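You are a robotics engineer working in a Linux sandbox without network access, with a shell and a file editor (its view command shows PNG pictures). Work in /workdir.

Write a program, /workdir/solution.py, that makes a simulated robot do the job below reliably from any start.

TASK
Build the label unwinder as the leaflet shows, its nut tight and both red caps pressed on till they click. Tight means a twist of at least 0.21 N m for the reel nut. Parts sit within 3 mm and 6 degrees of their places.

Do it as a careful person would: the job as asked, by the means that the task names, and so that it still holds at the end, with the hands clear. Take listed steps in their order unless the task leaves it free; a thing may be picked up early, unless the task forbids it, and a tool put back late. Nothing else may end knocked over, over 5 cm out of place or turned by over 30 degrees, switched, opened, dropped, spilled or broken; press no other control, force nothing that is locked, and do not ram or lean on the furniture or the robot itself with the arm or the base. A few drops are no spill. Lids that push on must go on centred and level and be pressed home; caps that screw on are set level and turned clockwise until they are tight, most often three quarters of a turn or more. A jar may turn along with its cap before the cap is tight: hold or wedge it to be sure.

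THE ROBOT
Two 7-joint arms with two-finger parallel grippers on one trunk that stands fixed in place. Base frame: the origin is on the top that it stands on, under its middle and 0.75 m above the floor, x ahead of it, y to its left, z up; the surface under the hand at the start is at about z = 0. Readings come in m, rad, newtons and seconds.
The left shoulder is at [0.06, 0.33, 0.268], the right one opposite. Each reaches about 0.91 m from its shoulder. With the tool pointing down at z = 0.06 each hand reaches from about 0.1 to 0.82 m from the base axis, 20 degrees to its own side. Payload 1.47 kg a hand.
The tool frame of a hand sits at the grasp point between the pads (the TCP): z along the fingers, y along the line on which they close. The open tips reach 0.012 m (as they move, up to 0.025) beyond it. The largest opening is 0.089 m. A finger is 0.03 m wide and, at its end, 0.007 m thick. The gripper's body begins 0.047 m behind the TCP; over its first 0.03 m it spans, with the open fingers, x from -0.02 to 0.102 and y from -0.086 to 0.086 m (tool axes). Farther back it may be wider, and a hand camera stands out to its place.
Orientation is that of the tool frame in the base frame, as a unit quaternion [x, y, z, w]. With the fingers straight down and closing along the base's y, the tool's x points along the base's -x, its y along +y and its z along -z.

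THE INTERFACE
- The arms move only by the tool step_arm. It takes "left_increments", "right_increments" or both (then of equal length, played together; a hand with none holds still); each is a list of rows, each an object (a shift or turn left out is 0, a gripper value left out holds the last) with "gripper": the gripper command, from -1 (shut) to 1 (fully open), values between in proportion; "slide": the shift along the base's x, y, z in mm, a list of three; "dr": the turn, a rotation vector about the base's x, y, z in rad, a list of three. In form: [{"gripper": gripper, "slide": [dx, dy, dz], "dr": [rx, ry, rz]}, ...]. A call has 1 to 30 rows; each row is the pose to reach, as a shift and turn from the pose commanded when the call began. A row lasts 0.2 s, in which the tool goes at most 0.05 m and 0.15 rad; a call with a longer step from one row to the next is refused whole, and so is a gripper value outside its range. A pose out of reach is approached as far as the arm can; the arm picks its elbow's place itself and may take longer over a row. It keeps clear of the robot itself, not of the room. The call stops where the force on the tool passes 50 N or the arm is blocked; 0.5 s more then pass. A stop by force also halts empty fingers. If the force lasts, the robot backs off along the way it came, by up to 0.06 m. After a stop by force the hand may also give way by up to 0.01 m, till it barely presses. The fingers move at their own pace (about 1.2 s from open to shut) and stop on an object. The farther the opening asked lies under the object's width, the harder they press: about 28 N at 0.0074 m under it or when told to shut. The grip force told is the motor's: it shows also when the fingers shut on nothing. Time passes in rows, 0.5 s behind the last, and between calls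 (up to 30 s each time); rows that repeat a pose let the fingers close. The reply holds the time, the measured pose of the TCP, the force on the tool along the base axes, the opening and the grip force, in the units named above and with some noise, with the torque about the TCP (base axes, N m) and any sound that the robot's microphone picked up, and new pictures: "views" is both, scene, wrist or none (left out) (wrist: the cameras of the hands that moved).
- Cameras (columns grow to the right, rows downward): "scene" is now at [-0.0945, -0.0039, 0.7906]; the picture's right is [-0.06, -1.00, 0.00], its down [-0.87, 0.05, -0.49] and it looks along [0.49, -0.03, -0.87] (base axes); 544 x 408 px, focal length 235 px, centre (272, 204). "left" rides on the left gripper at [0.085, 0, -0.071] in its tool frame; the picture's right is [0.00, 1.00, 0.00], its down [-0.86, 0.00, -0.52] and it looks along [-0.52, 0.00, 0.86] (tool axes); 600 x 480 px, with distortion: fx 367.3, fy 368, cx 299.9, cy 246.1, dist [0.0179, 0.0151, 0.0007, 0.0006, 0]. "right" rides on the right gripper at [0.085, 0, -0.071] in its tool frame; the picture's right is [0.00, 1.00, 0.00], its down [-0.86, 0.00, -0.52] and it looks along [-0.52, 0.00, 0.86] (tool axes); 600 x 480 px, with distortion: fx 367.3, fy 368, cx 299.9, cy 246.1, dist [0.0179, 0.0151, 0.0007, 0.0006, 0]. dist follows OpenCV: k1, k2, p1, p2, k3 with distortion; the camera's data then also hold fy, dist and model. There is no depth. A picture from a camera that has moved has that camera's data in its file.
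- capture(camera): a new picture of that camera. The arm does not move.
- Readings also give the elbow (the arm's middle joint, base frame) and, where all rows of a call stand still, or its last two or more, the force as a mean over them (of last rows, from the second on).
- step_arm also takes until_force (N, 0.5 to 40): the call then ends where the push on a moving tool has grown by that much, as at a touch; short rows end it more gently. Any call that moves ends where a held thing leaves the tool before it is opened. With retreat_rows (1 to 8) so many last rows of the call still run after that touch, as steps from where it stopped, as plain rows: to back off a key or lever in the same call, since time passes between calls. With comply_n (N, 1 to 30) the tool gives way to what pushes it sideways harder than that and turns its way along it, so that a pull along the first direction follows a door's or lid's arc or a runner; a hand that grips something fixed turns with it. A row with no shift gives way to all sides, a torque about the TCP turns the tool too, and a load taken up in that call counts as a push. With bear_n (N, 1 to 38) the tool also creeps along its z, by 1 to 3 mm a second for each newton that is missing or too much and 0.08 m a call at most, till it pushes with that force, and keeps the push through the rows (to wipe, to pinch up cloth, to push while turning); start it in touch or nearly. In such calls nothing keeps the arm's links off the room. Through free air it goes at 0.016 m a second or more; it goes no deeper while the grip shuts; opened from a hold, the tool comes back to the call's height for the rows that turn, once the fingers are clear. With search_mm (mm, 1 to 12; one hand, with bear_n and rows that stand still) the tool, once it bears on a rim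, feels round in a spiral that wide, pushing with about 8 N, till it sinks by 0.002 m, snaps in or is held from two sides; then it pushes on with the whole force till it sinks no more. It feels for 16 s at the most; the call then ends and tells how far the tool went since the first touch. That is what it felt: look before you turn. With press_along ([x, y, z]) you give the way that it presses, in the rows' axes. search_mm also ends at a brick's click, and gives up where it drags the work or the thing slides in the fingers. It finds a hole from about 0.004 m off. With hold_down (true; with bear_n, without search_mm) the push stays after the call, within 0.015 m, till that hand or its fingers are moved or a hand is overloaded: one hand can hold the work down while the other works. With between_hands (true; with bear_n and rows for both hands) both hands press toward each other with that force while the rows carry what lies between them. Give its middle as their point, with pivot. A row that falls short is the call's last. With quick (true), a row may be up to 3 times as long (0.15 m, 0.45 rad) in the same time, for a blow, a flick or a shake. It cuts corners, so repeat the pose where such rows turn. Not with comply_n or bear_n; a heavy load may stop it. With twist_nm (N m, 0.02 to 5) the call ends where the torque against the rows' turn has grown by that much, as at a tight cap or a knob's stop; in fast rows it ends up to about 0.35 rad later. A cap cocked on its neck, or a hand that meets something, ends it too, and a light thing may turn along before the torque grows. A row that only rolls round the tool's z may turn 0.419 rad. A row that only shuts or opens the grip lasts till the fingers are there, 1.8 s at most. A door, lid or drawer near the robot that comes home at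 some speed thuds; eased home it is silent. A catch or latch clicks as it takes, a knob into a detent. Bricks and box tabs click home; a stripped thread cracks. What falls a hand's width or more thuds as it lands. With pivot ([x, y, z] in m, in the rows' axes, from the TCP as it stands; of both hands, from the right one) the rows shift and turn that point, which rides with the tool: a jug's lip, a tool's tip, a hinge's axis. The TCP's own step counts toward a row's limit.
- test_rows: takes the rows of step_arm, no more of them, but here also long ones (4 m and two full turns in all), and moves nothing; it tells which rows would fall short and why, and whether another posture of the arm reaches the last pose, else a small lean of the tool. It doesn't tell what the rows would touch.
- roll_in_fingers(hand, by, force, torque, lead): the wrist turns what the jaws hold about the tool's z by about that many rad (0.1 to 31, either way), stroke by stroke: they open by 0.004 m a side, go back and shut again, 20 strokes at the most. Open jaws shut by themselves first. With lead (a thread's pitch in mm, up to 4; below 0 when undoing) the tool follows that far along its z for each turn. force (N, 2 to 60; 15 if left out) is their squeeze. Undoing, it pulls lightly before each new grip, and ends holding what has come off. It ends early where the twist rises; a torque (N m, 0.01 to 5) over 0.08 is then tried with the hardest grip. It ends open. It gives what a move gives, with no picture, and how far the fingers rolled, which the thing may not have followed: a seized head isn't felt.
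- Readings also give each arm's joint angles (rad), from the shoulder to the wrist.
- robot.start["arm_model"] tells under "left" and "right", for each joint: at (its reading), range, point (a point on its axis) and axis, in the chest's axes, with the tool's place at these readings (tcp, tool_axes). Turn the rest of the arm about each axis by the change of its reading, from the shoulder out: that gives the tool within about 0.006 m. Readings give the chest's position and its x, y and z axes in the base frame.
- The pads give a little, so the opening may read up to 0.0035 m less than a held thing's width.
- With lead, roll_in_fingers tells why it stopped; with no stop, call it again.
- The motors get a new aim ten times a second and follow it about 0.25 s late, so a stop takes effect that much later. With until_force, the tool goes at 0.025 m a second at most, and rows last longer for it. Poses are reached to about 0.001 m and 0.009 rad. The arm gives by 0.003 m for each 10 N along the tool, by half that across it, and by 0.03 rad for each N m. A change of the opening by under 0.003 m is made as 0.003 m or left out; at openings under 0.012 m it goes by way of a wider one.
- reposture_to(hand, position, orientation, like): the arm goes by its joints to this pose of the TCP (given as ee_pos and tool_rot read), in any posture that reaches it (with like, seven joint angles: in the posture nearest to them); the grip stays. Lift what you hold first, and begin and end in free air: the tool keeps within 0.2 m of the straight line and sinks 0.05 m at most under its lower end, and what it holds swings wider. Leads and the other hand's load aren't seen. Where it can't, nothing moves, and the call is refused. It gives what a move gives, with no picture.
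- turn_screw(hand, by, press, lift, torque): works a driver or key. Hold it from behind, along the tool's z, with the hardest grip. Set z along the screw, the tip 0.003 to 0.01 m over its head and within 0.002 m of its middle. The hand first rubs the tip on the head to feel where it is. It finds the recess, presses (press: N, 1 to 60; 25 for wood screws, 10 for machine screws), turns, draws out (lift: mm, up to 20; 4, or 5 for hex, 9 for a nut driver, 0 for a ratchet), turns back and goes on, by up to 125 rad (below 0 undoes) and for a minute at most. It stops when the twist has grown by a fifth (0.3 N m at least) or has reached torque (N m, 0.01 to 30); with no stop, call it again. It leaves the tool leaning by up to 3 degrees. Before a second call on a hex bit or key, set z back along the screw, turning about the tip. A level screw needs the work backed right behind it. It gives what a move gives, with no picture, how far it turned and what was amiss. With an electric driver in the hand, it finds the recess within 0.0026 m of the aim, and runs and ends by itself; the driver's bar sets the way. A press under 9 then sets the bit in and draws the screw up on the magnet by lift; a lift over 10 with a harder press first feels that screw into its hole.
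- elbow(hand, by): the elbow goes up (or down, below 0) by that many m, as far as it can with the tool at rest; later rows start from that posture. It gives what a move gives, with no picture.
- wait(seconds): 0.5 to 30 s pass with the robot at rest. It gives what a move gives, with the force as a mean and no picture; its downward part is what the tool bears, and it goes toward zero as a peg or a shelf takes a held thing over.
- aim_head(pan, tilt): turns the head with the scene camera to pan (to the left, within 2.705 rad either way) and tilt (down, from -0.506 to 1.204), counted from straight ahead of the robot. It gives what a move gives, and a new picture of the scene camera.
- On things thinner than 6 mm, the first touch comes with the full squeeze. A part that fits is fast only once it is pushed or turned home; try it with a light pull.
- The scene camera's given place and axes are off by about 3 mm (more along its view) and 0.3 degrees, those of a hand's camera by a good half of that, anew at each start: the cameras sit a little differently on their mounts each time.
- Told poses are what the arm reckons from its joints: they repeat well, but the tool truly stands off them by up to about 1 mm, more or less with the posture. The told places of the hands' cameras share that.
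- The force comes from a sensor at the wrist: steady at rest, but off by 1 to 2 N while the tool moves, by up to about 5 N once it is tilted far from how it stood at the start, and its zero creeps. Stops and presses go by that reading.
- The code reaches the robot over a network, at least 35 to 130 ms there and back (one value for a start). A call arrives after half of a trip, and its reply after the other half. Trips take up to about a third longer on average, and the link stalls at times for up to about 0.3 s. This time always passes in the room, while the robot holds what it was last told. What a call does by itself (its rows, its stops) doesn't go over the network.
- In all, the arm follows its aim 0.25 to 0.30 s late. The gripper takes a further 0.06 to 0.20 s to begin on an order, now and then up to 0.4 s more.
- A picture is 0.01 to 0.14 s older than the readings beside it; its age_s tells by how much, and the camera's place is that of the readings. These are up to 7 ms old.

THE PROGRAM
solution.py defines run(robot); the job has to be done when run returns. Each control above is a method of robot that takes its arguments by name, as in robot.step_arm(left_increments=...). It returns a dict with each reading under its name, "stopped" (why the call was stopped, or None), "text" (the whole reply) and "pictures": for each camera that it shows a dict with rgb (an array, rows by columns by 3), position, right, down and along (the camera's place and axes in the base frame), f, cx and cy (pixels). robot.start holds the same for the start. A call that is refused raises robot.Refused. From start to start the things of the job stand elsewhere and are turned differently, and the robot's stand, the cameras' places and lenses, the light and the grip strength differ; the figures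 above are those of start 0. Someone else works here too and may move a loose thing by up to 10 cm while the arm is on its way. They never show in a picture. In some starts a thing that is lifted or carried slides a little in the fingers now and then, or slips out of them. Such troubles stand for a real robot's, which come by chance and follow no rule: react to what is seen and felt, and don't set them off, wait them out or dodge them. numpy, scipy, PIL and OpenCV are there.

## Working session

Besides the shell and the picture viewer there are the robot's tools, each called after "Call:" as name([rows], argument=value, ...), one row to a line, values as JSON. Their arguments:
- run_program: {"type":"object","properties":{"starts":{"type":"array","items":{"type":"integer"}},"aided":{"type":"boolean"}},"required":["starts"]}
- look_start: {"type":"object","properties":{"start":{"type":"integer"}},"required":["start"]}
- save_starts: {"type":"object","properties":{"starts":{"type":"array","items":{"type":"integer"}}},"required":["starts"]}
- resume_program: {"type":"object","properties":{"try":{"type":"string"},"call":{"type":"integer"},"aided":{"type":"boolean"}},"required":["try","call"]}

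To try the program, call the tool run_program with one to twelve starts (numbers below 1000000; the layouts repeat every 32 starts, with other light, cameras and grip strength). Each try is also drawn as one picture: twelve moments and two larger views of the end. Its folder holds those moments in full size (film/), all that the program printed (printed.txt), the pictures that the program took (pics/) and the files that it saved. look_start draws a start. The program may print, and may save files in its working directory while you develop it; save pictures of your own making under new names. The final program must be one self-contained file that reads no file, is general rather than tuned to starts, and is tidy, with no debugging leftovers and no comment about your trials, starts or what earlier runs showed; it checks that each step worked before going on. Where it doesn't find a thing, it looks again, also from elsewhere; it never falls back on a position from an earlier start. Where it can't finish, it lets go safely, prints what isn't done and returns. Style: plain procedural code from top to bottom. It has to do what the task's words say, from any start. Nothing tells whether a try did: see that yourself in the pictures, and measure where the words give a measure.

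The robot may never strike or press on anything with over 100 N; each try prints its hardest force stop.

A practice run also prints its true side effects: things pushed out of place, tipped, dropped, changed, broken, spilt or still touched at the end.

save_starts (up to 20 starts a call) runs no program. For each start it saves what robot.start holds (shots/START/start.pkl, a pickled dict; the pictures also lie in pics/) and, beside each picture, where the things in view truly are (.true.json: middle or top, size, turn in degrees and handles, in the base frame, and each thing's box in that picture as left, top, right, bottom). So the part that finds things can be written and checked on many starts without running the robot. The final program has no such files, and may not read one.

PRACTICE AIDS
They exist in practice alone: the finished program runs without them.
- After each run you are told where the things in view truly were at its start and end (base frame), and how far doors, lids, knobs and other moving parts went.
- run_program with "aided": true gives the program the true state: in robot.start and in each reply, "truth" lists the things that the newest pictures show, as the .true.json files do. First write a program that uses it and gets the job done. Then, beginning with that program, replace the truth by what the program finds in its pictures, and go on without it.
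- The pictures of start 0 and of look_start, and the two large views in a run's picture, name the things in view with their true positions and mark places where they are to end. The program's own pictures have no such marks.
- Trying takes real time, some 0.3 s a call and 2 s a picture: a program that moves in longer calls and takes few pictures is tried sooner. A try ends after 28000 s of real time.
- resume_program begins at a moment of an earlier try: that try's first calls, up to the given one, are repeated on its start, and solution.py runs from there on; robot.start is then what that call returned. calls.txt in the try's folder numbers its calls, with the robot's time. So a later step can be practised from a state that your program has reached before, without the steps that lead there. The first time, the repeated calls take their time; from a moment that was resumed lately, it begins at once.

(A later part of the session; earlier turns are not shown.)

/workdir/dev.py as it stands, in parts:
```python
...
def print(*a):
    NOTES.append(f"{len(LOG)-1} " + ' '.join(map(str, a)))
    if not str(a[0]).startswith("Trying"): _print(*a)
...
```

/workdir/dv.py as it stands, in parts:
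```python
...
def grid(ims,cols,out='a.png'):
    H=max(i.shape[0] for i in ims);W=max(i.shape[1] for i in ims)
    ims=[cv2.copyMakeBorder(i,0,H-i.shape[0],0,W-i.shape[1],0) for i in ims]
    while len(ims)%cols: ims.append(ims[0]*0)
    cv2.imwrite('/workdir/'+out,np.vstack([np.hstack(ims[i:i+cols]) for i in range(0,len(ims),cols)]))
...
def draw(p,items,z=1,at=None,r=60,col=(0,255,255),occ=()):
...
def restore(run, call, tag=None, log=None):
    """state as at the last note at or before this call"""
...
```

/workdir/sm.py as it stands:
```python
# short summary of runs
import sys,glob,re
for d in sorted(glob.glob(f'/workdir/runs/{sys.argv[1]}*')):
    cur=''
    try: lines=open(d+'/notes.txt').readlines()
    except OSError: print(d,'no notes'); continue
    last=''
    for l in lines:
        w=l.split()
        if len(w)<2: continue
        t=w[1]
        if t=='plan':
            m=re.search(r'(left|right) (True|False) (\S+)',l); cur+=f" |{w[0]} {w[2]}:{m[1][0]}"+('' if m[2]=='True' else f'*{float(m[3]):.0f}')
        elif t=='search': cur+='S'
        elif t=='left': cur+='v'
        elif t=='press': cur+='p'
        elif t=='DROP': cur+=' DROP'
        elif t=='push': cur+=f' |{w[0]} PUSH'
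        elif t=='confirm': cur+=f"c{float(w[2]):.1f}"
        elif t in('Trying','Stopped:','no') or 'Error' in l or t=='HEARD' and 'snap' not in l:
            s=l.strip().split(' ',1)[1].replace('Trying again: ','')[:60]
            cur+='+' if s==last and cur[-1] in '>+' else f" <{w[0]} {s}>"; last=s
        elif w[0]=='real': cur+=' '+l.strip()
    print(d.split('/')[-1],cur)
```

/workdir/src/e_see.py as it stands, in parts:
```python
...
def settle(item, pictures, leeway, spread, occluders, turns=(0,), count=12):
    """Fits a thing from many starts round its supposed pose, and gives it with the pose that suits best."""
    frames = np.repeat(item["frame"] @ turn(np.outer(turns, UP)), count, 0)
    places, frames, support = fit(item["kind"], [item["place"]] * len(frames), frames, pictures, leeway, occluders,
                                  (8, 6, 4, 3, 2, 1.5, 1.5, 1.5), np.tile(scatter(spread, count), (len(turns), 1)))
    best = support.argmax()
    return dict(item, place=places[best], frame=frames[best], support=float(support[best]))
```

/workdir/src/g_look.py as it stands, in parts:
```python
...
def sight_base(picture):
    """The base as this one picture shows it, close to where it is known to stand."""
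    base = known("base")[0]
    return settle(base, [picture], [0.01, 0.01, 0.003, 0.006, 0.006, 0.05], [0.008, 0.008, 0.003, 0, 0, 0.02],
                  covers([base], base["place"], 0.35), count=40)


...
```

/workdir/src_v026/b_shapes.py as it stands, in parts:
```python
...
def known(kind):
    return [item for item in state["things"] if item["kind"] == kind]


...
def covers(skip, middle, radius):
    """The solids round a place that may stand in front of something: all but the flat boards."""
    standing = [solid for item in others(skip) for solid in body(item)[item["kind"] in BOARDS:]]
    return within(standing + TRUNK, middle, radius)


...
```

Call:
run_program(starts=[210,192,193,195,201,202,209,212,204,213,242,221])

```text
start 210: the program ran to its end; ended at 858 s after 361 calls; force stops 0; side effects: none; picture: runs/028_start210/film.png
truly, at the start (base frame, m): unwinder base middle [0.259, -0.22, 0.054], turned -154.0 degrees; reel disc middle [0.132, 0.167, 0.019], turned 54.0 degrees; reel disc middle [0.22, 0.028, 0.019], turned -56.0 degrees; pickup label roll middle [0.072, 0.073, 0.029], turned -56.0 degrees; brass bush middle [0.111, 0.024, 0.014], turned 6.0 degrees; guide roller middle [0.317, -0.33, 0.028], turned -15.0 degrees; guide roller middle [0.374, -0.408, 0.036], turned 25.0 degrees; peel plate middle [0.504, -0.417, 0.038], turned -64.0 degrees; reel nut middle [0.436, -0.501, 0.013], turned -159.0 degrees; pin cap middle [0.46, -0.431, 0.016], turned 25.0 degrees; pin cap middle [0.413, -0.335, 0.016], turned 63.0 degrees; right window handle middle [0.545, 0.182, 0.527], turned to 0.0 degrees (shut 0.0, open 90.0); unwinder leaflet middle [0.5, -0.053, 0.133], turned -55.0 degrees; guide board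 middle [0.441, -0.381, 0.012], turned -64.0 degrees; reel board middle [0.153, 0.055, 0.004], turned -56.0 degrees
truly, at the end (base frame, m): unwinder base middle [0.259, -0.22, 0.054], turned -154.0 degrees; reel disc middle [0.304, -0.198, 0.083], turned 31.0 degrees; reel disc middle [0.304, -0.198, 0.038], turned -71.0 degrees; guide roller middle [0.195, -0.226, 0.044], turned 138.0 degrees; guide roller middle [0.241, -0.264, 0.044], turned -39.0 degrees; peel plate middle [0.181, -0.289, 0.046], turned 26.0 degrees; reel nut middle [0.304, -0.198, 0.102], turned 106.0 degrees; pin cap middle [0.241, -0.264, 0.08], turned 163.0 degrees; pin cap middle [0.195, -0.226, 0.08], turned 35.0 degrees; right window handle middle [0.545, 0.182, 0.527], turned to 0.0 degrees (shut 0.0, open 90.0)
truly, parts that move: right window handle turns from 0 (shut) to 90 (open) degrees: 0 at the start, 0 to 0 on the way, 0 at the end; right window sash turns from 0 (shut) to 80 (open) degrees: 0 at the start, 0 to 0 on the way, 0 at the end
The unwinder is built.

start 192: the program ran to its end; ended at 703 s after 291 calls; force stops 0; side effects: none; picture: runs/028_start192/film.png
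truly, at the start (base frame, m): unwinder base middle [0.323, -0.102, 0.054], turned -4.0 degrees; reel disc middle [0.38, 0.26, 0.019], turned -77.0 degrees; reel disc middle [0.407, 0.143, 0.019], turned -77.0 degrees; pickup label roll middle [0.284, 0.238, 0.029], turned -77.0 degrees; brass bush middle [0.295, 0.31, 0.011], turned 78.0 degrees; guide roller middle [0.437, -0.217, 0.036], turned 65.0 degrees; guide roller middle [0.494, -0.427, 0.009], turned 177.0 degrees; peel plate middle [0.464, -0.363, 0.038], turned -83.0 degrees; reel nut middle [0.405, -0.27, 0.016], turned 76.0 degrees; pin cap middle [0.478, -0.219, 0.016], turned 37.0 degrees; pin cap middle [0.401, -0.228, 0.016], turned -174.0 degrees; guide board middle [0.417, -0.308, 0.012], turned -83.0 degrees; reel board middle [0.355, 0.192, 0.004], turned -77.0 degrees; unwinder leaflet middle [0.618, -0.028, 0.133], turned -81.0 degrees
truly, at the end (base frame, m): unwinder base middle [0.323, -0.102, 0.054], turned -4.0 degrees; reel disc middle [0.273, -0.099, 0.083], turned -53.0 degrees; reel disc middle [0.273, -0.099, 0.038], turned -46.0 degrees; pickup label roll middle [0.273, -0.099, 0.052], turned -53.0 degrees; brass bush middle [0.273, -0.098, 0.022], turned 115.0 degrees; guide roller middle [0.381, -0.128, 0.044], turned 96.0 degrees; guide roller middle [0.36, -0.072, 0.044], turned 147.0 degrees; peel plate middle [0.424, -0.08, 0.046], turned 176.0 degrees; reel nut middle [0.273, -0.099, 0.102], turned 60.0 degrees; pin cap middle [0.36, -0.072, 0.08], turned 94.0 degrees; pin cap middle [0.381, -0.128, 0.08], turned -158.0 degrees
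The unwinder is built.

start 193: the program ran to its end; ended at 649 s after 251 calls; force stops 0; side effects: none; picture: runs/028_start193/film.png
truly, at the start (base frame, m): unwinder base middle [0.32, -0.125, 0.054], turned 179.0 degrees; reel disc middle [0.136, 0.165, 0.019], turned -40.0 degrees; reel disc middle [0.229, 0.088, 0.019], turned -40.0 degrees; pickup label roll middle [0.074, 0.089, 0.029], turned -40.0 degrees; brass bush middle [0.115, -0.049, 0.006], turned 153.0 degrees; guide roller middle [0.506, -0.181, 0.036], turned -167.0 degrees; guide roller middle [0.579, -0.179, 0.036], turned -46.0 degrees; peel plate middle [0.628, -0.236, 0.038], turned -32.0 degrees; reel nut middle [0.618, -0.305, 0.016], turned -71.0 degrees; pin cap middle [0.611, -0.215, 0.016], turned 2.0 degrees; pin cap middle [0.499, -0.283, 0.016], turned 163.0 degrees; unwinder leaflet middle [0.495, 0.094, 0.133], turned -41.0 degrees; guide board middle [0.556, -0.238, 0.012], turned -32.0 degrees; right window handle middle [0.496, 0.326, 0.527], turned to 0.0 degrees (shut 0.0, open 90.0); reel board middle [0.157, 0.096, 0.004], turned -40.0 degrees
truly, at the end (base frame, m): unwinder base middle [0.32, -0.125, 0.054], turned 179.0 degrees; reel disc middle [0.369, -0.126, 0.083], turned -98.0 degrees; reel disc middle [0.369, -0.126, 0.038], turned -88.0 degrees; guide roller middle [0.261, -0.101, 0.044], turned 178.0 degrees; guide roller middle [0.284, -0.156, 0.044], turned 20.0 degrees; peel plate middle [0.219, -0.151, 0.046], turned -1.0 degrees; reel nut middle [0.37, -0.126, 0.102], turned -58.0 degrees; pin cap middle [0.284, -0.156, 0.08], turned 109.0 degrees; pin cap middle [0.26, -0.101, 0.08], turned 151.0 degrees; right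 window handle middle [0.496, 0.326, 0.527], turned to 0.0 degrees (shut 0.0, open 90.0)
truly, parts that move: right window handle turns from 0 (shut) to 90 (open) degrees: 0 at the start, 0 to 0 on the way, 0 at the end
The unwinder is built.

start 195: the program ran to its end; ended at 726 s after 302 calls; force stops 0; side effects: none; picture: runs/028_start195/film.png
truly, at the start (base frame, m): unwinder base middle [0.316, -0.15, 0.054], turned 89.0 degrees; reel disc middle [0.15, 0.144, 0.019], turned -50.0 degrees; reel disc middle [0.228, 0.052, 0.019], turned -50.0 degrees; pickup label roll middle [0.075, 0.08, 0.029], turned -50.0 degrees; brass bush middle [0.121, -0.04, 0.012], turned 178.0 degrees; guide roller middle [0.528, -0.326, 0.036], turned -123.0 degrees; guide roller middle [0.502, -0.208, 0.028], turned 42.0 degrees; peel plate middle [0.556, -0.344, 0.038], turned -50.0 degrees; reel nut middle [0.475, -0.336, 0.016], turned -129.0 degrees; pin cap middle [0.433, -0.293, 0.016], turned -51.0 degrees; pin cap middle [0.571, -0.383, 0.008], turned 97.0 degrees; unwinder leaflet middle [0.492, 0.023, 0.133], turned -47.0 degrees; right window handle middle [0.532, 0.24, 0.527], turned to 0.0 degrees (shut 0.0, open 90.0); guide board middle [0.487, -0.324, 0.012], turned -50.0 degrees; reel board middle [0.158, 0.072, 0.004], turned -50.0 degrees
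truly, at the end (base frame, m): unwinder base middle [0.316, -0.15, 0.054], turned 89.0 degrees; reel disc middle [0.315, -0.2, 0.083], turned -54.0 degrees; reel disc middle [0.315, -0.2, 0.038], turned -24.0 degrees; guide roller middle [0.285, -0.115, 0.044], turned 125.0 degrees; guide roller middle [0.339, -0.091, 0.044], turned 171.0 degrees; peel plate middle [0.289, -0.05, 0.046], turned -91.0 degrees; reel nut middle [0.316, -0.2, 0.102], turned -148.0 degrees; pin cap middle [0.339, -0.091, 0.08], turned -58.0 degrees; pin cap middle [0.285, -0.115, 0.08], turned -16.0 degrees; right window handle middle [0.532, 0.24, 0.527], turned to 0.0 degrees (shut 0.0, open 90.0)
truly, parts that move: right window handle turns from 0 (shut) to 90 (open) degrees: 0 at the start, 0 to 0 on the way, 0 at the end
The unwinder is built.

start 201: the simulator could not run this start; take another

start 202: the program ran to its end; ended at 633 s after 251 calls; force stops 0; side effects: none; picture: runs/028_start202/film.png
truly, at the start (base frame, m): unwinder base middle [0.409, -0.114, 0.054], turned -32.0 degrees; reel disc middle [0.167, 0.145, 0.019], turned 53.0 degrees; reel disc middle [0.272, 0.052, 0.019], turned -42.0 degrees; pickup label roll middle [0.117, 0.059, 0.029], turned -42.0 degrees; brass bush middle [0.163, -0.021, 0.014], turned -2.0 degrees; guide roller middle [0.593, -0.4, 0.036], turned 84.0 degrees; guide roller middle [0.528, -0.338, 0.036], turned 158.0 degrees; peel plate middle [0.637, -0.315, 0.038], turned -45.0 degrees; reel nut middle [0.557, -0.294, 0.016], turned -154.0 degrees; pin cap middle [0.68, -0.328, 0.008], turned -160.0 degrees; pin cap middle [0.55, -0.244, 0.016], turned 127.0 degrees; right window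 handle middle [0.562, 0.265, 0.527], turned to 0.0 degrees (shut 0.0, open 90.0); guide board middle [0.566, -0.301, 0.012], turned -45.0 degrees; unwinder leaflet middle [0.551, 0.042, 0.133], turned -44.0 degrees; reel board middle [0.2, 0.062, 0.004], turned -42.0 degrees
truly, at the end (base frame, m): unwinder base middle [0.408, -0.114, 0.054], turned -32.0 degrees; reel disc middle [0.366, -0.087, 0.038], turned -12.0 degrees; reel disc middle [0.366, -0.086, 0.083], turned -56.0 degrees; guide roller middle [0.455, -0.105, 0.044], turned 137.0 degrees; guide roller middle [0.447, -0.164, 0.044], turned -152.0 degrees; peel plate middle [0.509, -0.142, 0.046], turned -32.0 degrees; reel nut middle [0.366, -0.087, 0.102], turned -170.0 degrees; pin cap middle [0.455, -0.105, 0.08], turned 134.0 degrees; pin cap middle [0.447, -0.164, 0.08], turned 115.0 degrees; right window handle middle [0.562, 0.265, 0.527], turned to 0.0 degrees (shut 0.0, open 90.0)
truly, parts that move: right window handle turns from 0 (shut) to 90 (open) degrees: 0 at the start, 0 to 0 on the way, 0 at the end
The unwinder is built.

start 209: the program ran to its end; ended at 725 s after 308 calls; force stops 0; side effects: none; picture: runs/028_start209/film.png
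truly, at the start (base frame, m): unwinder base middle [0.279, -0.063, 0.054], turned -49.0 degrees; reel disc middle [0.382, 0.27, 0.019], turned -94.0 degrees; reel disc middle [0.373, 0.15, 0.019], turned -94.0 degrees; pickup label roll middle [0.285, 0.277, 0.029], turned -94.0 degrees; brass bush middle [0.198, 0.165, 0.006], turned -53.0 degrees; guide roller middle [0.283, -0.315, 0.036], turned 82.0 degrees; guide roller middle [0.366, -0.285, 0.036], turned 177.0 degrees; peel plate middle [0.359, -0.364, 0.038], turned -91.0 degrees; reel nut middle [0.291, -0.227, 0.016], turned -94.0 degrees; pin cap middle [0.348, -0.39, 0.016], turned -156.0 degrees; unwinder leaflet middle [0.558, -0.033, 0.133], turned -88.0 degrees; guide board middle [0.32, -0.303, 0.012], turned -91.0 degrees; reel board middle [0.338, 0.213, 0.004], turned -94.0 degrees
truly, at the end (base frame, m): unwinder base middle [0.279, -0.063, 0.054], turned -49.0 degrees; reel disc middle [0.247, -0.024, 0.083], turned -178.0 degrees; reel disc middle [0.246, -0.025, 0.038], turned -128.0 degrees; guide roller middle [0.301, -0.122, 0.044], turned 145.0 degrees; guide roller middle [0.326, -0.068, 0.044], turned -158.0 degrees; peel plate middle [0.366, -0.12, 0.046], turned -49.0 degrees; reel nut middle [0.246, -0.025, 0.102], turned -121.0 degrees
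The unwinder is built.

start 212: the program ran to its end; ended at 801 s after 328 calls; force stops 0; side effects: none; picture: runs/028_start212/film.png
truly, at the start (base frame, m): unwinder base middle [0.245, -0.034, 0.054], turned -89.0 degrees; reel disc middle [0.324, 0.283, 0.019], turned -98.0 degrees; reel disc middle [0.308, 0.164, 0.019], turned -98.0 degrees; pickup label roll middle [0.227, 0.297, 0.029], turned -98.0 degrees; brass bush middle [0.229, 0.177, 0.014], turned 87.0 degrees; guide roller middle [0.247, -0.217, 0.036], turned -136.0 degrees; guide roller middle [0.2, -0.168, 0.022], turned -157.0 degrees; peel plate middle [0.287, -0.34, 0.038], turned -93.0 degrees; reel nut middle [0.261, -0.368, 0.016], turned 1.0 degrees; pin cap middle [0.326, -0.229, 0.016], turned 143.0 degrees; unwinder leaflet middle [0.491, -0.058, 0.133], turned -95.0 degrees; guide board middle [0.249, -0.278, 0.012], turned -93.0 degrees; reel board middle [0.277, 0.229, 0.004], turned -98.0 degrees
truly, at the end (base frame, m): unwinder base middle [0.245, -0.034, 0.054], turned -89.0 degrees; reel disc middle [0.245, 0.016, 0.083], turned -102.0 degrees; reel disc middle [0.245, 0.016, 0.038], turned -94.0 degrees; pickup label roll middle [0.244, 0.016, 0.052], turned -101.0 degrees; guide roller middle [0.225, -0.094, 0.044], turned -83.0 degrees; guide roller middle [0.278, -0.069, 0.044], turned -97.0 degrees; peel plate middle [0.276, -0.134, 0.046], turned -89.0 degrees; reel nut middle [0.245, 0.016, 0.102], turned -156.0 degrees; pin cap middle [0.224, -0.094, 0.08], turned 125.0 degrees; pin cap middle [0.278, -0.069, 0.08], turned 30.0 degrees
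truly, parts that move: right window handle turns from 0 (shut) to 90 (open) degrees: 0 at the start, 0 to 0 on the way, 0 at the end
The unwinder is built.

start 204: the program ran to its end; ended at 816 s after 338 calls; force stops 0; side effects: none; picture: runs/028_start204/film.png
truly, at the start (base frame, m): unwinder base middle [0.235, -0.036, 0.054], turned 139.0 degrees; reel disc middle [0.341, 0.291, 0.019], turned -96.0 degrees; reel disc middle [0.329, 0.171, 0.019], turned -96.0 degrees; pickup label roll middle [0.244, 0.3, 0.029], turned -96.0 degrees; brass bush middle [0.196, 0.17, 0.014], turned -83.0 degrees; guide roller middle [0.257, -0.405, 0.009], turned 179.0 degrees; guide roller middle [0.146, -0.275, 0.009], turned 57.0 degrees; peel plate middle [0.288, -0.338, 0.038], turned -94.0 degrees; reel nut middle [0.316, -0.29, 0.016], turned 176.0 degrees; guide board middle [0.253, -0.275, 0.012], turned -94.0 degrees; unwinder leaflet middle [0.499, -0.022, 0.133], turned -94.0 degrees
truly, at the end (base frame, m): unwinder base middle [0.235, -0.036, 0.054], turned 139.0 degrees; reel disc middle [0.273, -0.069, 0.083], turned -13.0 degrees; reel disc middle [0.273, -0.07, 0.038], turned -62.0 degrees; pickup label roll middle [0.272, -0.07, 0.052], turned -52.0 degrees; guide roller middle [0.204, 0.02, 0.044], turned -66.0 degrees; guide roller middle [0.188, -0.037, 0.044], turned -124.0 degrees; peel plate middle [0.141, 0.008, 0.046], turned -41.0 degrees; reel nut middle [0.273, -0.069, 0.102], turned -120.0 degrees; pin cap middle [0.205, 0.02, 0.08], turned 33.0 degrees; pin cap middle [0.188, -0.037, 0.08], turned 131.0 degrees
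truly, parts that move: right window handle turns from 0 (shut) to 90 (open) degrees: 0 at the start, 0 to 0 on the way, 0 at the end
The unwinder is built.

start 213: the program ran to its end; ended at 798 s after 319 calls; force stops 0; side effects: none; picture: runs/028_start213/film.png
truly, at the start (base frame, m): unwinder base middle [0.328, -0.081, 0.054], turned -137.0 degrees; reel disc middle [0.123, 0.209, 0.019], turned 28.0 degrees; reel disc middle [0.237, 0.09, 0.019], turned -45.0 degrees; pickup label roll middle [0.146, 0.037, 0.029], turned 47.0 degrees; brass bush middle [0.006, 0.124, 0.011], turned 93.0 degrees; guide roller middle [0.518, -0.253, 0.036], turned -62.0 degrees; guide roller middle [0.453, -0.235, 0.036], turned -93.0 degrees; peel plate middle [0.595, -0.279, 0.038], turned -45.0 degrees; reel nut middle [0.506, -0.143, 0.009], turned -23.0 degrees; pin cap middle [0.646, -0.33, 0.008], turned -136.0 degrees; pin cap middle [0.496, -0.293, 0.016], turned -45.0 degrees; unwinder leaflet middle [0.508, 0.083, 0.133], turned -47.0 degrees; right window handle middle [0.526, 0.301, 0.527], turned to 0.0 degrees (shut 0.0, open 90.0); guide board middle [0.525, -0.265, 0.012], turned -45.0 degrees; reel board middle [0.166, 0.105, 0.004], turned -45.0 degrees
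truly, at the end (base frame, m): unwinder base middle [0.328, -0.08, 0.054], turned -137.0 degrees; reel disc middle [0.366, -0.046, 0.083], turned -52.0 degrees; reel disc middle [0.365, -0.047, 0.038], turned -42.0 degrees; guide roller middle [0.324, -0.128, 0.044], turned 17.0 degrees; guide roller middle [0.269, -0.105, 0.044], turned -81.0 degrees; peel plate middle [0.274, -0.169, 0.046], turned 43.0 degrees; reel nut middle [0.365, -0.046, 0.102], turned -63.0 degrees; pin cap middle [0.324, -0.128, 0.08], turned 11.0 degrees; pin cap middle [0.269, -0.105, 0.08], turned -56.0 degrees; right window handle middle [0.526, 0.301, 0.527], turned to 0.0 degrees (shut 0.0, open 90.0)
truly, parts that move: right window handle turns from 0 (shut) to 90 (open) degrees: 0 at the start, 0 to 0 on the way, 0 at the end
The unwinder is built.

start 242: the program ran to its end; ended at 990 s after 381 calls; force stops 0; side effects: none; picture: runs/028_start242/film.png
truly, at the start (base frame, m): unwinder base middle [0.259, -0.22, 0.054], turned -154.0 degrees; reel disc middle [0.132, 0.167, 0.019], turned 54.0 degrees; reel disc middle [0.22, 0.028, 0.019], turned -56.0 degrees; pickup label roll middle [0.072, 0.073, 0.029], turned -56.0 degrees; brass bush middle [0.111, 0.024, 0.014], turned 6.0 degrees; guide roller middle [0.317, -0.33, 0.028], turned -15.0 degrees; guide roller middle [0.374, -0.408, 0.036], turned 25.0 degrees; peel plate middle [0.504, -0.417, 0.038], turned -64.0 degrees; reel nut middle [0.436, -0.501, 0.013], turned -159.0 degrees; pin cap middle [0.46, -0.431, 0.016], turned 25.0 degrees; pin cap middle [0.413, -0.335, 0.016], turned 63.0 degrees; unwinder leaflet middle [0.5, -0.053, 0.133], turned -55.0 degrees; right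 window handle middle [0.545, 0.182, 0.527], turned to 0.0 degrees (shut 0.0, open 90.0); guide board middle [0.441, -0.381, 0.012], turned -64.0 degrees; reel board middle [0.153, 0.055, 0.004], turned -56.0 degrees
truly, at the end (base frame, m): unwinder base middle [0.259, -0.22, 0.054], turned -154.0 degrees; reel disc middle [0.304, -0.198, 0.083], turned -42.0 degrees; reel disc middle [0.304, -0.198, 0.038], turned -89.0 degrees; guide roller middle [0.195, -0.227, 0.044], turned 94.0 degrees; guide roller middle [0.241, -0.263, 0.044], turned 132.0 degrees; peel plate middle [0.171, -0.296, 0.046], turned 26.0 degrees; reel nut middle [0.304, -0.198, 0.102], turned 61.0 degrees; pin cap middle [0.241, -0.264, 0.08], turned -52.0 degrees; pin cap middle [0.195, -0.226, 0.08], turned 91.0 degrees; right window handle middle [0.545, 0.182, 0.527], turned to 0.0 degrees (shut 0.0, open 90.0)
truly, parts that move: right window handle turns from 0 (shut) to 90 (open) degrees: 0 at the start, 0 to 0 on the way, 0 at the end; right window sash turns from 0 (shut) to 80 (open) degrees: 0 at the start, 0 to 0 on the way, 0 at the end
Stopped: the plate could not be fitted. Not fitted: plate.

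start 221: the program ran to its end; ended at 751 s after 327 calls; force stops 0; side effects: none; picture: runs/028_start221/film.png
truly, at the start (base frame, m): unwinder base middle [0.275, -0.22, 0.054], turned -9.0 degrees; reel disc middle [0.17, 0.114, 0.019], turned -56.0 degrees; reel disc middle [0.237, 0.014, 0.019], turned -56.0 degrees; pickup label roll middle [0.089, 0.059, 0.029], turned -56.0 degrees; brass bush middle [0.094, -0.098, 0.006], turned 128.0 degrees; guide roller middle [0.608, -0.443, 0.009], turned 34.0 degrees; guide roller middle [0.469, -0.43, 0.036], turned 177.0 degrees; peel plate middle [0.52, -0.417, 0.038], turned -56.0 degrees; reel nut middle [0.519, -0.463, 0.012], turned 46.0 degrees; pin cap middle [0.449, -0.469, 0.016], turned 22.0 degrees; pin cap middle [0.422, -0.332, 0.016], turned -62.0 degrees; unwinder leaflet middle [0.497, -0.04, 0.133], turned -61.0 degrees; right window handle middle [0.561, 0.166, 0.527], turned to 0.0 degrees (shut 0.0, open 90.0); guide board middle [0.453, -0.389, 0.012], turned -56.0 degrees; reel board middle [0.171, 0.042, 0.004], turned -56.0 degrees
truly, at the end (base frame, m): unwinder base middle [0.275, -0.22, 0.054], turned -9.0 degrees; reel disc middle [0.226, -0.213, 0.083], turned -116.0 degrees; reel disc middle [0.226, -0.213, 0.038], turned -32.0 degrees; guide roller middle [0.315, -0.195, 0.044], turned 34.0 degrees; guide roller middle [0.33, -0.252, 0.044], turned -124.0 degrees; peel plate middle [0.379, -0.209, 0.046], turned -9.0 degrees; reel nut middle [0.225, -0.212, 0.102], turned 167.0 degrees; pin cap middle [0.33, -0.252, 0.08], turned 23.0 degrees; pin cap middle [0.314, -0.195, 0.08], turned -177.0 degrees; right window handle middle [0.561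, 0.166, 0.527], turned to 0.0 degrees (shut 0.0, open 90.0)
truly, parts that move: right window handle turns from 0 (shut) to 90 (open) degrees: 0 at the start, 0 to 0 on the way, 0 at the end
The unwinder is built.
```

```bash
cd /workdir; python3 sm.py 028; sed -n '/plan plate/,$p' runs/028_start242/notes.txt | cut -c1-200; sed -n '/plan plate/,$p' runs/028_start210/notes.txt | cut -c1-200
```

```text
028_start192  |21 bush:r*150 |40 bush:rvvc0.9 |60 disc:rvc0.9 |79 roll:rvc0.9 |98 disc:rvvc0.8 |117 nut:rvvc0.8 |148 roller:rvc0.9 |168 roller:r*-110 |192 roller:rvvc0.9 |212 cap:rvvppc0.9 |237 cap:rvvSvppc0.9 |264 plate:rvvSvvSvSc0.9 real 1786s cpu 63s
028_start193  |17 bush:rvvSvc0.9 |38 disc:r <41 the disc is not where it was.> |49 disc:rvc0.8 |69 roll:rvc0.8 |88 disc:rvc0.7 |106 nut:rvc0.7 |129 roller:rvc0.9 |149 roller:rvc0.9c0.8 |173 cap:rvppc0.9 |198 cap:rvvppc0.9 |224 plate:rvvSvSvvSc0.7 real 1685s cpu 50s
028_start195  |25 bush:r*135 |44 bush:lvvc0.9 |73 disc:lvvSvc0.8 |100 roll:rvc0.8 |119 disc:rvvc0.7 |138 nut:rvvc0.8 |163 roller:rvc0.9c0.8 |187 roller:rvvc0.9 |207 cap:rvvppc0.9 |234 cap:r <242 the fingers did not get round the cap.> |247 cap:rvvSvppc0.9 |275 plate:rvvSvc0.7c0.7 real 1756s cpu 66s
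028_start202  |17 bush:rvc0.9 |36 disc:r <44 the fingers did not get round the disc.> |52 disc:rvc0.8 |71 roll:rvc0.8 |90 disc:rvc0.7 |108 nut:rvvc0.8 |133 roller:rvc0.9 |152 roller:rvc0.9 |176 cap:rvvSvpc0.9 |204 cap:rvvpc0.9 |229 plate:rvvSvc0.7 real 1610s cpu 45s
028_start204  |27 bush:rvvc0.9 |48 disc:rvc0.8 |67 roll:rvc0.8 |86 disc:rvc0.8 |108 nut:lvc0.8 |138 roller:l*65 |160 roller:lvc0.9 |179 roller:l*-45 |198 roller:lvvc0.9 |225 cap:lvvpc0.9 |251 cap:l*90 |270 cap:r*75 |294 cap:rvvpc0.9 |318 plate:lvc0.7 real 1881s cpu 112s
028_start209  |17 bush:rvvSvc0.9 |37 disc:rvvSvc0.8 |61 roll:r <69 the fingers did not get round the roll.> |77 roll:rvvSvc0.8 |100 disc:rvc0.7 |118 nut:lvvSvc0.8 |152 roller:lvvc0.8 |173 roller:lvvvc0.9 |201 cap:rvvpc0.9 |228 cap:r*-110 |246 cap:r*-35 |266 cap:rvppc0.9 |290 plate:rvc0.8 real 1781s cpu 62s
028_start210  |24 bush:rvvvSvc0.9 |46 disc:rvvc0.8 |67 roll:rvc0.9 |87 disc:rvvSvc0.7 |108 nut:r*75 |128 nut:rvvc0.8 |153 roller:lvvvvc0.9c0.8 |192 roller:l*-160 |211 roller:lvc0.9c0.9 |239 cap:l*20 |258 cap:lvvSvppc0.9 |285 cap:r*0 |309 cap:lvppc0.9 |336 plate:rvvSvc0.6 real 2068s cpu 206s
028_start212  |17 bush:rvvSvc0.9c0.9 |42 disc:rvc0.8 |61 roll:rvc0.8 |80 disc:rvc0.7 |98 nut:l*20 |124 nut:lvc0.8 |151 roller:lvc0.8 |170 roller:l*65 <173 the roller is not where it was.> |191 roller:l*-110 |214 roller:lvc0.9 |234 cap:lvvppc0.9 |260 cap:l*-20 |279 cap:lvvppc1.0 |305 plate:lvc0.6c0.6 real 1963s cpu 123s
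028_start213  |26 bush:l*-20 |60 bush:lvvc0.9 |81 disc:lvc0.8 |102 roll:lvc0.8 |121 disc:l*-35 |141 disc:lvvSvc0.7 |166 nut:lvvSvc0.8 |193 roller:lvc0.8c0.7 |217 roller:rvvSvc0.9c0.8 |244 cap:rvvvppc0.9 |272 cap:rvppc0.9 |297 plate:rvvSvc0.8 real 2049s cpu 110s
028_start221  |17 bush:lvc0.9 |44 disc:lvvSvc0.8 |64 roll:lvc0.8 |86 disc:l*20 |104 disc:lvvSvc0.8 |132 nut:r*-45 |152 nut:rvvc0.7 |181 roller:rvvvc0.9c0.8 |208 roller:r*65 |231 roller:rvvvc0.9c0.8 |258 cap:rvvppc0.9 |284 cap:rvvpc0.9 |309 plate:rvc0.7 real 1814s cpu 88s
028_start242  |23 bush:rvc0.9 |43 disc:rvc0.8 |62 roll:rvc0.9 |82 disc:rvc0.8 |108 nut:r*75 |128 nut:rvvc0.8 |157 roller:lvc0.9 |188 roller:l*-160 |207 roller:lvc1.0 |226 cap:l*-20 |246 cap:lvvpc0.9 |271 cap:r*0 |295 cap:lvppc0.9 |322 plate:rvvSvc0.6c0.4 <354 the plate is not on its post.> |354 plate:r <357 the plate is not where it was.> <361 there is no way to take the plate.>++++++ <380 Stopped: the plate could not be fitted. Not fitted: plate.> real 2297s cpu 292s
322 plan plate [ 503.  -417.5   38. ] ax[0.0, 0.0, 1.0] s=0.00 right True 40.11 [-7.9  0.  33. ] 0.02 2.11
329 hover plate s=0.70 d=[-0.2 -0.7 -0.1] rot=[ 0.1  0.1 -0.2]
332 grip right [ 0.2 -0.5 -0. ] 0.004 None
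337 base base s=0.64 d=[-6.2 -2.7  0.2] rot=[-0.1 -0.2 -0.2]
340 left 0.01937 [-0.4  0.2 -0.8] [0.0, 0.3, 0.0]
342 left 0.01937 [-0.4  0.1 -0.9] [0.2, 0.2, -0.1]
343 search [-12.6  -5.2  12.3] ): it sank and bears again, or is held from two sides; the commanded p
344 left 0.001467 [-12.6  -5.2  12.3] [0.4, 0.0, -0.2]
347 confirm 0.587 0.6405 [-0.6  0.7 17.6] -154.3
352 confirm 0.3727 0.8513 [-0.   1.5 23.1] -154.4
354 Trying again: the plate is not on its post.
354 plan plate [ 181.8 -289.3   46. ] ax[0.0, 0.0, 1.0] s=0.00 right True -45.84 [ 4.3  0.  30.6] 0.02 2.927
357 hover plate s=0.27 d=[ 3.3 -3.  -0.1] rot=[-0.1  0.2 -4.3]
357 Trying again: the plate is not where it was.
361 inspect plate [ 170.7 -295.7   46. ] ax[0.0, -0.0, 1.0] s=0.72
361 Trying again: there is no way to take the plate.
365 inspect plate [ 170.8 -295.8   46. ] ax[0.0, -0.0, 1.0] s=0.71
365 Trying again: there is no way to take the plate.
368 inspect plate [ 170.7 -295.7   46. ] ax[0.0, 0.0, 1.0] s=0.74
368 Trying again: there is no way to take the plate.
371 inspect plate [ 170.7 -295.7   46. ] ax[0.0, -0.0, 1.0] s=0.72
371 Trying again: there is no way to take the plate.
374 inspect plate [ 170.5 -295.7   46. ] ax[0.0, -0.0, 1.0] s=0.74
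374 Trying again: there is no way to take the plate.
377 inspect plate [ 170.6 -295.8   46. ] ax[0.0, -0.0, 1.0] s=0.74
377 Trying again: there is no way to take the plate.
380 inspect plate [ 170.4 -295.5   46. ] ax[0.0, -0.0, 1.0] s=0.73
380 Trying again: there is no way to take the plate.
380 Stopped: the plate could not be fitted. Not fitted: plate.
real 2297s cpu 292s
336 plan plate [ 504.3 -417.5   38. ] ax[0.0, 0.0, 1.0] s=0.00 right True -40.11 [ 7.9  0.  33. ] 0.02 2.111
343 hover plate s=0.70 d=[ 0.5  0.3 -0.1] rot=[ 0.3 -0.1  0.3]
346 grip right [0.1 0.8 0.1] 0.004 None
351 base base s=0.74 d=[ 0.5 -0.5  1.1] rot=[ 0.  -0.1 -0.2]
354 left 0.01784 [ 0.6 -0.2  1. ] [0.4, -0.2, 0.3]
356 left 0.01784 [ 0.8 -0.3  0.8] [0.3, -0.5, 0.4]
357 search [10.2  0.  16.5] ): it sank and bears again, or is held from two sides; the commanded p
357 left -0.0001645 [10.2  0.  16.5] [0.7, -0.7, 0.6]
360 confirm 0.623 0.5728 [0.6 0.5 1.5] -154
360 The unwinder is built.
real 2068s cpu 206s
```

```bash
cd /workdir && for d in runs/028_* runs/025_* ; do echo "== $d"; sed -n '/plan plate/,$p' $d/notes.txt | grep -E "plan plate|hover|grip|base base|left|search|confirm" | head -16 | sed 's/ax\[[^]]*\]//; s/; the commanded.*//; s/): it//; s/ and bears again, or is held from two sides//' | cut -c1-100 | awk '{$1="";printf "%s |", $0} END {print ""}'; done
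```

```text
== runs/028_start192
 plan plate [ 464.1 -361.7 38. ] s=0.00 right True -0 [-0. 0. 30.4] 0.02 0.06742 | hover plate s=0.72 d=[-0.5 -1.3 -0.1] rot=[-0.2 -0. 1. ] | grip right [-0.1 0.3 -0. ] 0.0042 None | base base s=0.94 d=[ 0.3 -0.2 -0.3] rot=[0. 0. 0.2] | left 0.02185 [-1. -0.5 -2.9] [-0.8, -0.5, -0.1] | left 0.02145 [-0.8 -0.6 -2.5] [-0.5, -0.7, -0.7] | search [ 0.5 0.1 14.8] sank | left 0.004151 [ 0.5 0.1 14.8] [-0.6, -0.7, 0.5] | left 0.004051 [ 0.1 -0.1 14.9] [-0.3, -0.6, 0.2] | search [ 0.2 0.1 15.1] | left 0.003951 [ 0.4 0.5 15. ] [1.1, -0.9, -0.5] | search [ 0.5 0.9 15.1] | confirm 0.8685 0.7052 [ 0.1 -0. -0.1] -3.4 |
== runs/028_start193
 plan plate [ 627.7 -235.7 38. ] s=0.00 right True -0 [-0. 0. 30.4] 0.02 0.06254 | hover plate s=0.84 d=[ 0.6 -0.1 -0. ] rot=[ 0. -0. 0.7] | grip right [0.2 0.3 0.1] 0.004 None | base base s=0.85 d=[ 0. -0. -0.5] rot=[0. 0.1 0.1] | left 0.00831 [ 0.4 0.7 10.7] [0.5, 0.0, 0.6] | left 0.00821 [-0.1 0.7 10.8] [1.0, 0.4, 0.9] | search [ 0.1 -0.8 11.1] sank | left 0.00791 [ 0.2 -0.7 11.1] [0.8, -0.1, 0.8] | search [-1.3 0.3 12.2] | left 0.00691 [-1.4 0.5 12.1] [-2.4, 0.3, 2.0] | left 0.00691 [-1.1 0.3 12.1] [0.5, -0.3, 0.9] | search [-1.8 -0.6 12.4] | confirm 0.7478 0.6147 [-0.4 0.2 -0.7] 178.5 |
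== runs/028_start195
 plan plate [ 556. -344.5 38. ] s=0.00 right True -0 [-0. 0. 30.4] 0.02 0.07416 | hover plate s=0.72 d=[ 0.9 -0.3 -0.1] rot=[0.3 0.1 0. ] | grip right [0.2 0.2 0.1] 0.0039 None | base base s=0.82 d=[ 0.4 -0. -0.5] rot=[-0. 0. -0.] | left 0.01937 [ 0.8 -0.7 -0.4] [0.7, -0.8, 0.8] | left 0.01937 [ 1. -0.9 -0.4] [1.1, -0.5, 0.6] | search [-0.8 0.2 17.6] sank | left 0.001375 [-0.5 -0.1 17.6] [0.6, -0.8, 2.7] | confirm 0.7096 0.6402 [ 0.9 0.3 -2.4] 89.36 | confirm 0.7073 0.5707 [ 0.6 0.5 -1.2] 89.34 |
== runs/028_start202
 plan plate [ 637.9 -315.8 38. ] s=0.00 right True -0 [-0. 0. 30.4] 0.02 0.02877 | hover plate s=0.62 d=[-0.5 1.7 -0.1] rot=[0.2 0.2 1.4] | grip right [ 0.3 -0.8 0.6] 0.004 None | base base s=0.74 d=[ 0.2 -0.3 -0.6] rot=[-0. 0. -0.1] | left 0.01973 [-0.3 -0.4 -0.7] [0.6, 0.2, 0.0] | left 0.01973 [-0.5 -0.2 -0.7] [0.8, 0.4, -0.1] | search [-0.5 0.8 17.3] sank | left 0.001728 [-0.8 0.4 17.3] [0.6, 0.3, 0.2] | confirm 0.6863 0.7327 [ 0.7 0.6 -1.6] -31.78 |
== runs/028_start204
 plan plate [ 288.5 -337.5 38. ] s=0.00 left True -0 [-0. 0. 30.4] 0.02 0.4763 | hover plate s=0.78 d=[-1. -2. -0.] rot=[ 0.1 -0.2 0.2] | grip left [-0.2 -0.5 -0.3] 0.0038 None | base base s=0.88 d=[ 0. -2.2 -0.4] rot=[ 0. 0. -0.3] | left 0.001633 [-0.2 0.2 17.4] [-0.5, 0.4, 0.8] | confirm 0.6921 0.6552 [-0.7 0.3 -0.2] 138.1 |
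== runs/028_start209
 plan plate [ 359.3 -363.5 38. ] s=0.00 right True -0 [-0. 0. 30.4] 0.02 0.1633 | hover plate s=0.75 d=[-1.3 -0.5 -0.1] rot=[ 0.7 -0.2 -0.3] | grip right [-0.6 -0.2 -0.3] 0.0041 None | base base s=0.69 d=[-1.2 -1.2 -1.7] rot=[0. 0.1 0.1] | left 0.002836 [ 1. -0.1 16.2] [-0.8, -0.1, 0.7] | confirm 0.7986 0.5453 [-0.6 0.6 0.4] -49.12 |
== runs/028_start210
 plan plate [ 504.3 -417.5 38. ] s=0.00 right True -40.11 [ 7.9 0. 33. ] 0.02 2.111 | hover plate s=0.70 d=[ 0.5 0.3 -0.1] rot=[ 0.3 -0.1 0.3] | grip right [0.1 0.8 0.1] 0.004 None | base base s=0.74 d=[ 0.5 -0.5 1.1] rot=[ 0. -0.1 -0.2] | left 0.01784 [ 0.6 -0.2 1. ] [0.4, -0.2, 0.3] | left 0.01784 [ 0.8 -0.3 0.8] [0.3, -0.5, 0.4] | search [10.2 0. 16.5] sank | left -0.0001645 [10.2 0. 16.5] [0.7, -0.7, 0.6] | confirm 0.623 0.5728 [0.6 0.5 1.5] -154 |
== runs/028_start212
 plan plate [ 286.5 -340.7 38. ] s=0.00 left True -0 [-0. 0. 30.4] 0.02 0.08961 | hover plate s=0.68 d=[ 1.2 1.2 -0. ] rot=[0.7 0. 0.5] | grip left [-0.1 0.3 -0.4] 0.0042 None | base base s=0.78 d=[ 0.3 0.1 -0.9] rot=[-0. -0. -0.] | left 0.001725 [-0.5 -0.5 17.3] [-0.6, -1.4, 1.3] | confirm 0.6364 0.6873 [-0.6 0.1 18.6] -89.66 | confirm 0.6363 0.7288 [ 0.4 -0.3 2. ] -89.6 |
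== runs/028_start213
 plan plate [ 595.6 -279.1 38. ] s=0.00 right True -0 [-0. 0. 30.4] 0.02 0.04341 | hover plate s=0.71 d=[-0.4 -0.5 -0.1] rot=[ 0.3 -0.1 0.6] | grip right [-0.1 -0.6 0.1] 0.004 None | base base s=0.87 d=[-0.1 0.3 -0.8] rot=[-0. 0. 0.] | left 0.02009 [ 0.1 1.1 -1.1] [0.1, 0.0, 1.4] | left 0.02009 [-0.1 0.7 -1.1] [0.1, 0.2, 1.6] | search [ 0.9 -1.5 17. ] sank | left 0.001891 [ 0.7 -1.1 17.1] [0.0, 0.3, 1.0] | confirm 0.8246 0.6882 [ 0.2 -0.1 -1.5] -136.9 |
== runs/028_start221
 plan plate [ 519.4 -416.9 38. ] s=0.00 right True -0 [-0. 0. 30.4] 0.02 0.04124 | hover plate s=0.74 d=[-0. 1.1 -0.1] rot=[0. 0. 0.8] | grip right [-0.1 0.3 0.2] 0.0041 None | base base s=0.84 d=[ 0.2 -0.2 -0.4] rot=[-0.1 0. 0. ] | left 0.00188 [ 0.1 -0.1 17.1] [-0.6, -0.5, 1.7] | confirm 0.7145 0.5762 [ 0.3 -0. -0. ] -9.086 |
== runs/028_start242
 plan plate [ 503. -417.5 38. ] s=0.00 right True 40.11 [-7.9 0. 33. ] 0.02 2.11 | hover plate s=0.70 d=[-0.2 -0.7 -0.1] rot=[ 0.1 0.1 -0.2] | grip right [ 0.2 -0.5 -0. ] 0.004 None | base base s=0.64 d=[-6.2 -2.7 0.2] rot=[-0.1 -0.2 -0.2] | left 0.01937 [-0.4 0.2 -0.8] [0.0, 0.3, 0.0] | left 0.01937 [-0.4 0.1 -0.9] [0.2, 0.2, -0.1] | search [-12.6 -5.2 12.3] sank | left 0.001467 [-12.6 -5.2 12.3] [0.4, 0.0, -0.2] | confirm 0.587 0.6405 [-0.6 0.7 17.6] -154.3 | confirm 0.3727 0.8513 [-0. 1.5 23.1] -154.4 | plan plate [ 181.8 -289.3 46. ] s=0.00 right True -45.84 [ 4.3 0. 30.6] 0.02 2.927 | hover plate s=0.27 d=[ 3.3 -3. -0.1] rot=[-0.1 0.2 -4.3] |
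== runs/025_start133
 plan plate [ 588.6 -290. 38. ] s=0.00 right True 0 [-0. 0. 30.4] 0.02 0.127 | hover plate s=0.89 d=[-1.2 -0.2 -0.1] rot=[ 0.1 0. -0.2] | grip right [ 0.3 0. -0.1] 0.004 None | base base s=0.66 d=[-0.5 0.2 -0.4] rot=[0. 0. 0.1] | left 0.01959 [-0.3 -0.7 -0.6] [0.6, -0.2, 1.0] | left 0.01959 [-0.7 -1. -0.6] [0.9, -0.3, 0.7] | search [-0.7 0.7 17.7] sank | left 0.001185 [-0.8 0.3 17.8] [0.3, -1.2, 2.2] | confirm 0.6607 0.7376 [ 0.1 0.4 -0.9] -42.95 |
== runs/025_start134
 plan plate [ 545.3 -386.7 38. ] s=0.00 right True 0 [-0. 0. 30.4] 0.02 0.0473 | hover plate s=0.76 d=[ 0.1 -0.3 -0. ] rot=[0.5 0.2 0.3] | grip right [-0.5 -0.5 0.9] 0.004 None | base base s=0.75 d=[ 0. -0.1 -0.8] rot=[0. 0. 0.1] | left 0.001901 [ 0.1 -0. 17.1] [0.2, -1.1, 0.7] | confirm 0.6048 0.6835 [ 1. 0.3 -1.6] 129.4 |
== runs/025_start135
 plan plate [ 630.7 -289.8 38. ] s=0.00 right True 17.19 [-1.8 0. 34.1] 0.02 0.6657 | hover plate s=0.84 d=[ 0.3 -0.7 -0.1] rot=[-0. -0.2 0.3] | grip right [-0.4 0.5 0.2] 0.0041 None | base base s=0.86 d=[-0.4 0. -0.4] rot=[ 0. 0.1 -0. ] | left 0.001644 [-5.2 1.1 16.5] [-0.9, -0.9, 2.9] | confirm 0.6376 0.6745 [-1.8 0.2 0.3] -155.5 |
== runs/025_start139
 plan plate [ 527.9 -388.7 38. ] s=0.00 right True 0 [-0. 0. 30.4] 0.02 0.07212 | hover plate s=0.78 d=[-0. -0.8 -0.1] rot=[0.5 0.3 0.3] | grip right [-0.5 -0. -0.2] 0.004 None | base base s=0.90 d=[-0.4 -0.3 0.2] rot=[-0. -0. 0.2] | left 0.01876 [-1.2 -0.4 0.2] [-0.6, -0.6, 0.8] | left 0.01856 [-0.6 -0.3 0.4] [-0.5, -0.6, 0.4] | search [ 0.4 -1.7 18.3] sank | left 0.0009611 [ 0.7 -1. 18. ] [-0.9, -0.2, 0.1] | confirm 0.804 0.5956 [-0.5 0. -0.6] 13.07 |
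== runs/025_start140

== runs/025_start141
 plan plate [ 390.9 -357. 38. ] s=0.00 right True 0 [-0. 0. 30.4] 0.02 0.5544 | hover plate s=0.77 d=[-0.3 -0.7 -0.2] rot=[ 0.3 0.1 -0.6] | grip right [-0.1 0.1 0.2] 0.004 None | base base s=0.88 d=[ 0.4 0.8 -0.8] rot=[0. 0. 0.2] | left 0.00164 [ 0.6 -0. 17.4] [-0.1, -0.7, 2.8] | confirm 0.7401 0.628 [-0.6 0.2 0.6] 165.2 |
== runs/025_start142
 plan plate [ 513.9 -302.7 38. ] s=0.00 right True 0 [-0. 0. 30.4] 0.02 0.04434 | hover plate s=0.69 d=[-0.3 0.3 -0.1] rot=[-0.1 -0.2 -1.1] | grip right [ 0.2 0.1 -0.1] 0.004 None | base base s=0.94 d=[ 0. -0.3 -0.8] rot=[ 0. -0. 0.1] | left 0.01983 [-0.8 -0.8 -0.8] [0.0, -0.1, 0.3] | left 0.01983 [-0.8 -1.4 -0.8] [0.3, 0.4, 0.0] | search [ 0.7 0.1 17.5] sank | left 0.001533 [ 0.8 -0.4 17.5] [-0.6, -0.5, 2.5] | confirm 0.7914 0.6807 [ 0.4 0.2 -1.2] 41.9 |
== runs/025_start143
 plan plate [ 568.4 -294.3 38. ] s=0.00 right True 0 [-0. 0. 30.4] 0.02 0.03013 | hover plate s=0.69 d=[-0.3 0.6 -0.1] rot=[-0.1 -0.2 0.4] | grip right [ 0.2 -0.3 0.1] 0.0039 None | base base s=0.79 d=[-0.1 -0.1 -0.4] rot=[-0. -0. 0.] | left 0.001613 [-0.1 -0.4 17.4] [-0.3, -0.3, 3.0] | confirm 0.6945 0.6638 [ 1. 0.1 -1. ] -38.77 |
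== runs/025_start144
 plan plate [ 605.8 -313.3 38. ] s=0.00 right True 0 [-0. 0. 30.4] 0.02 0.1179 | hover plate s=0.75 d=[-0.1 0.1 -0.1] rot=[ 0.1 -0.1 0.6] | grip right [ 0. -0.5 -0.4] 0.004 None | base base s=0.77 d=[-1.2 -0.6 -2.5] rot=[0. 0.1 0.3] | left 0.003734 [ 1. -0.1 15.3] [0.2, 0.0, 0.8] | left 0.003834 [ 0.7 -0.4 15.2] [0.5, -0.3, 0.5] | search [ 0.5 -0.4 15.2] | left 0.003734 [ 0.2 -0.6 15.3] [1.4, -0.6, 0.7] | search [-0.5 0.3 15.3] | left 0.003434 [-0.1 0.2 15.6] [0.8, 0.1, 1.0] | confirm 0.8458 0.5875 [-0.1 -0.1 -0.2] -60.92 |
== runs/025_start149

== runs/025_start157
 plan plate [ 519.4 -417.1 38. ] s=0.00 right True 0 [-0. 0. 30.4] 0.02 0.04136 | hover plate s=0.68 d=[ 0.7 0.7 -0.1] rot=[-0.1 0.1 0. ] | grip right [-0.2 -0.5 -0.1] 0.0041 None | base base s=0.88 d=[-0.2 -0.4 -0.7] rot=[-0. -0. 0.1] | left 0.01968 [-0.5 0.4 -0.7] [0.0, 0.8, 0.7] | left 0.01958 [-0.7 0.2 -0.6] [0.1, 0.4, 0.9] | search [-0.2 -0.6 17.6] sank | left 0.001384 [-0.2 -1. 17.6] [0.0, 0.5, 0.5] | confirm 0.7242 0.6641 [-0.4 0.3 0. ] -9.514 |
== runs/025_start159
 plan plate [ 545.6 -375.4 38. ] s=0.00 right True 0 [-0. 0. 30.4] 0.02 0.03524 | hover plate s=0.66 d=[-0.3 0.3 -0.1] rot=[0. 0. 0.2] | grip right [0.3 0. 0.1] 0.004 None | base base s=0.76 d=[-0.4 -0.3 -0.5] rot=[0. 0. 0.] | left 0.00177 [-0.7 -0. 17.2] [0.1, 0.0, 0.3] | confirm 0.7539 0.6772 [ 0.5 0.5 -1.4] -43.63 |
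```

```bash
cd /workdir && export OMP_NUM_THREADS=1 OPENBLAS_NUM_THREADS=1 && cat > x4.py <<'E'
from dv import *
ims=[]
for run,call in (('028_start242',337),('028_start210',351)):
    log,pic=restore(run,call,'base'); p=pic(call); base=known('base')[0]
    a=sight_base(p); b=settle(base,[p],[0.01, 0.01, 0.003, 0.006, 0.006, 0.05],[0.001,0.001,0.001,0,0,0.005],covers([base],base['place'],.35),count=12)
    for s in (a,b): print(s['support'],(s['place']-base['place'])@base['frame']*1000); ims.append(draw(p,[s],1.3,occ=covers([base],base['place'],.35)))
grid(ims,2)
E
python3 x4.py
```

```text
0.6445505851498007 [ 7.1399 -0.0512  0.5767]
0.5579568714811195 [-0.233  -0.1145  0.4069]
0.7504755431092746 [-0.2542  0.7118  1.0703]
0.7431113416084537 [-0.2467  0.7058  1.0625]
```

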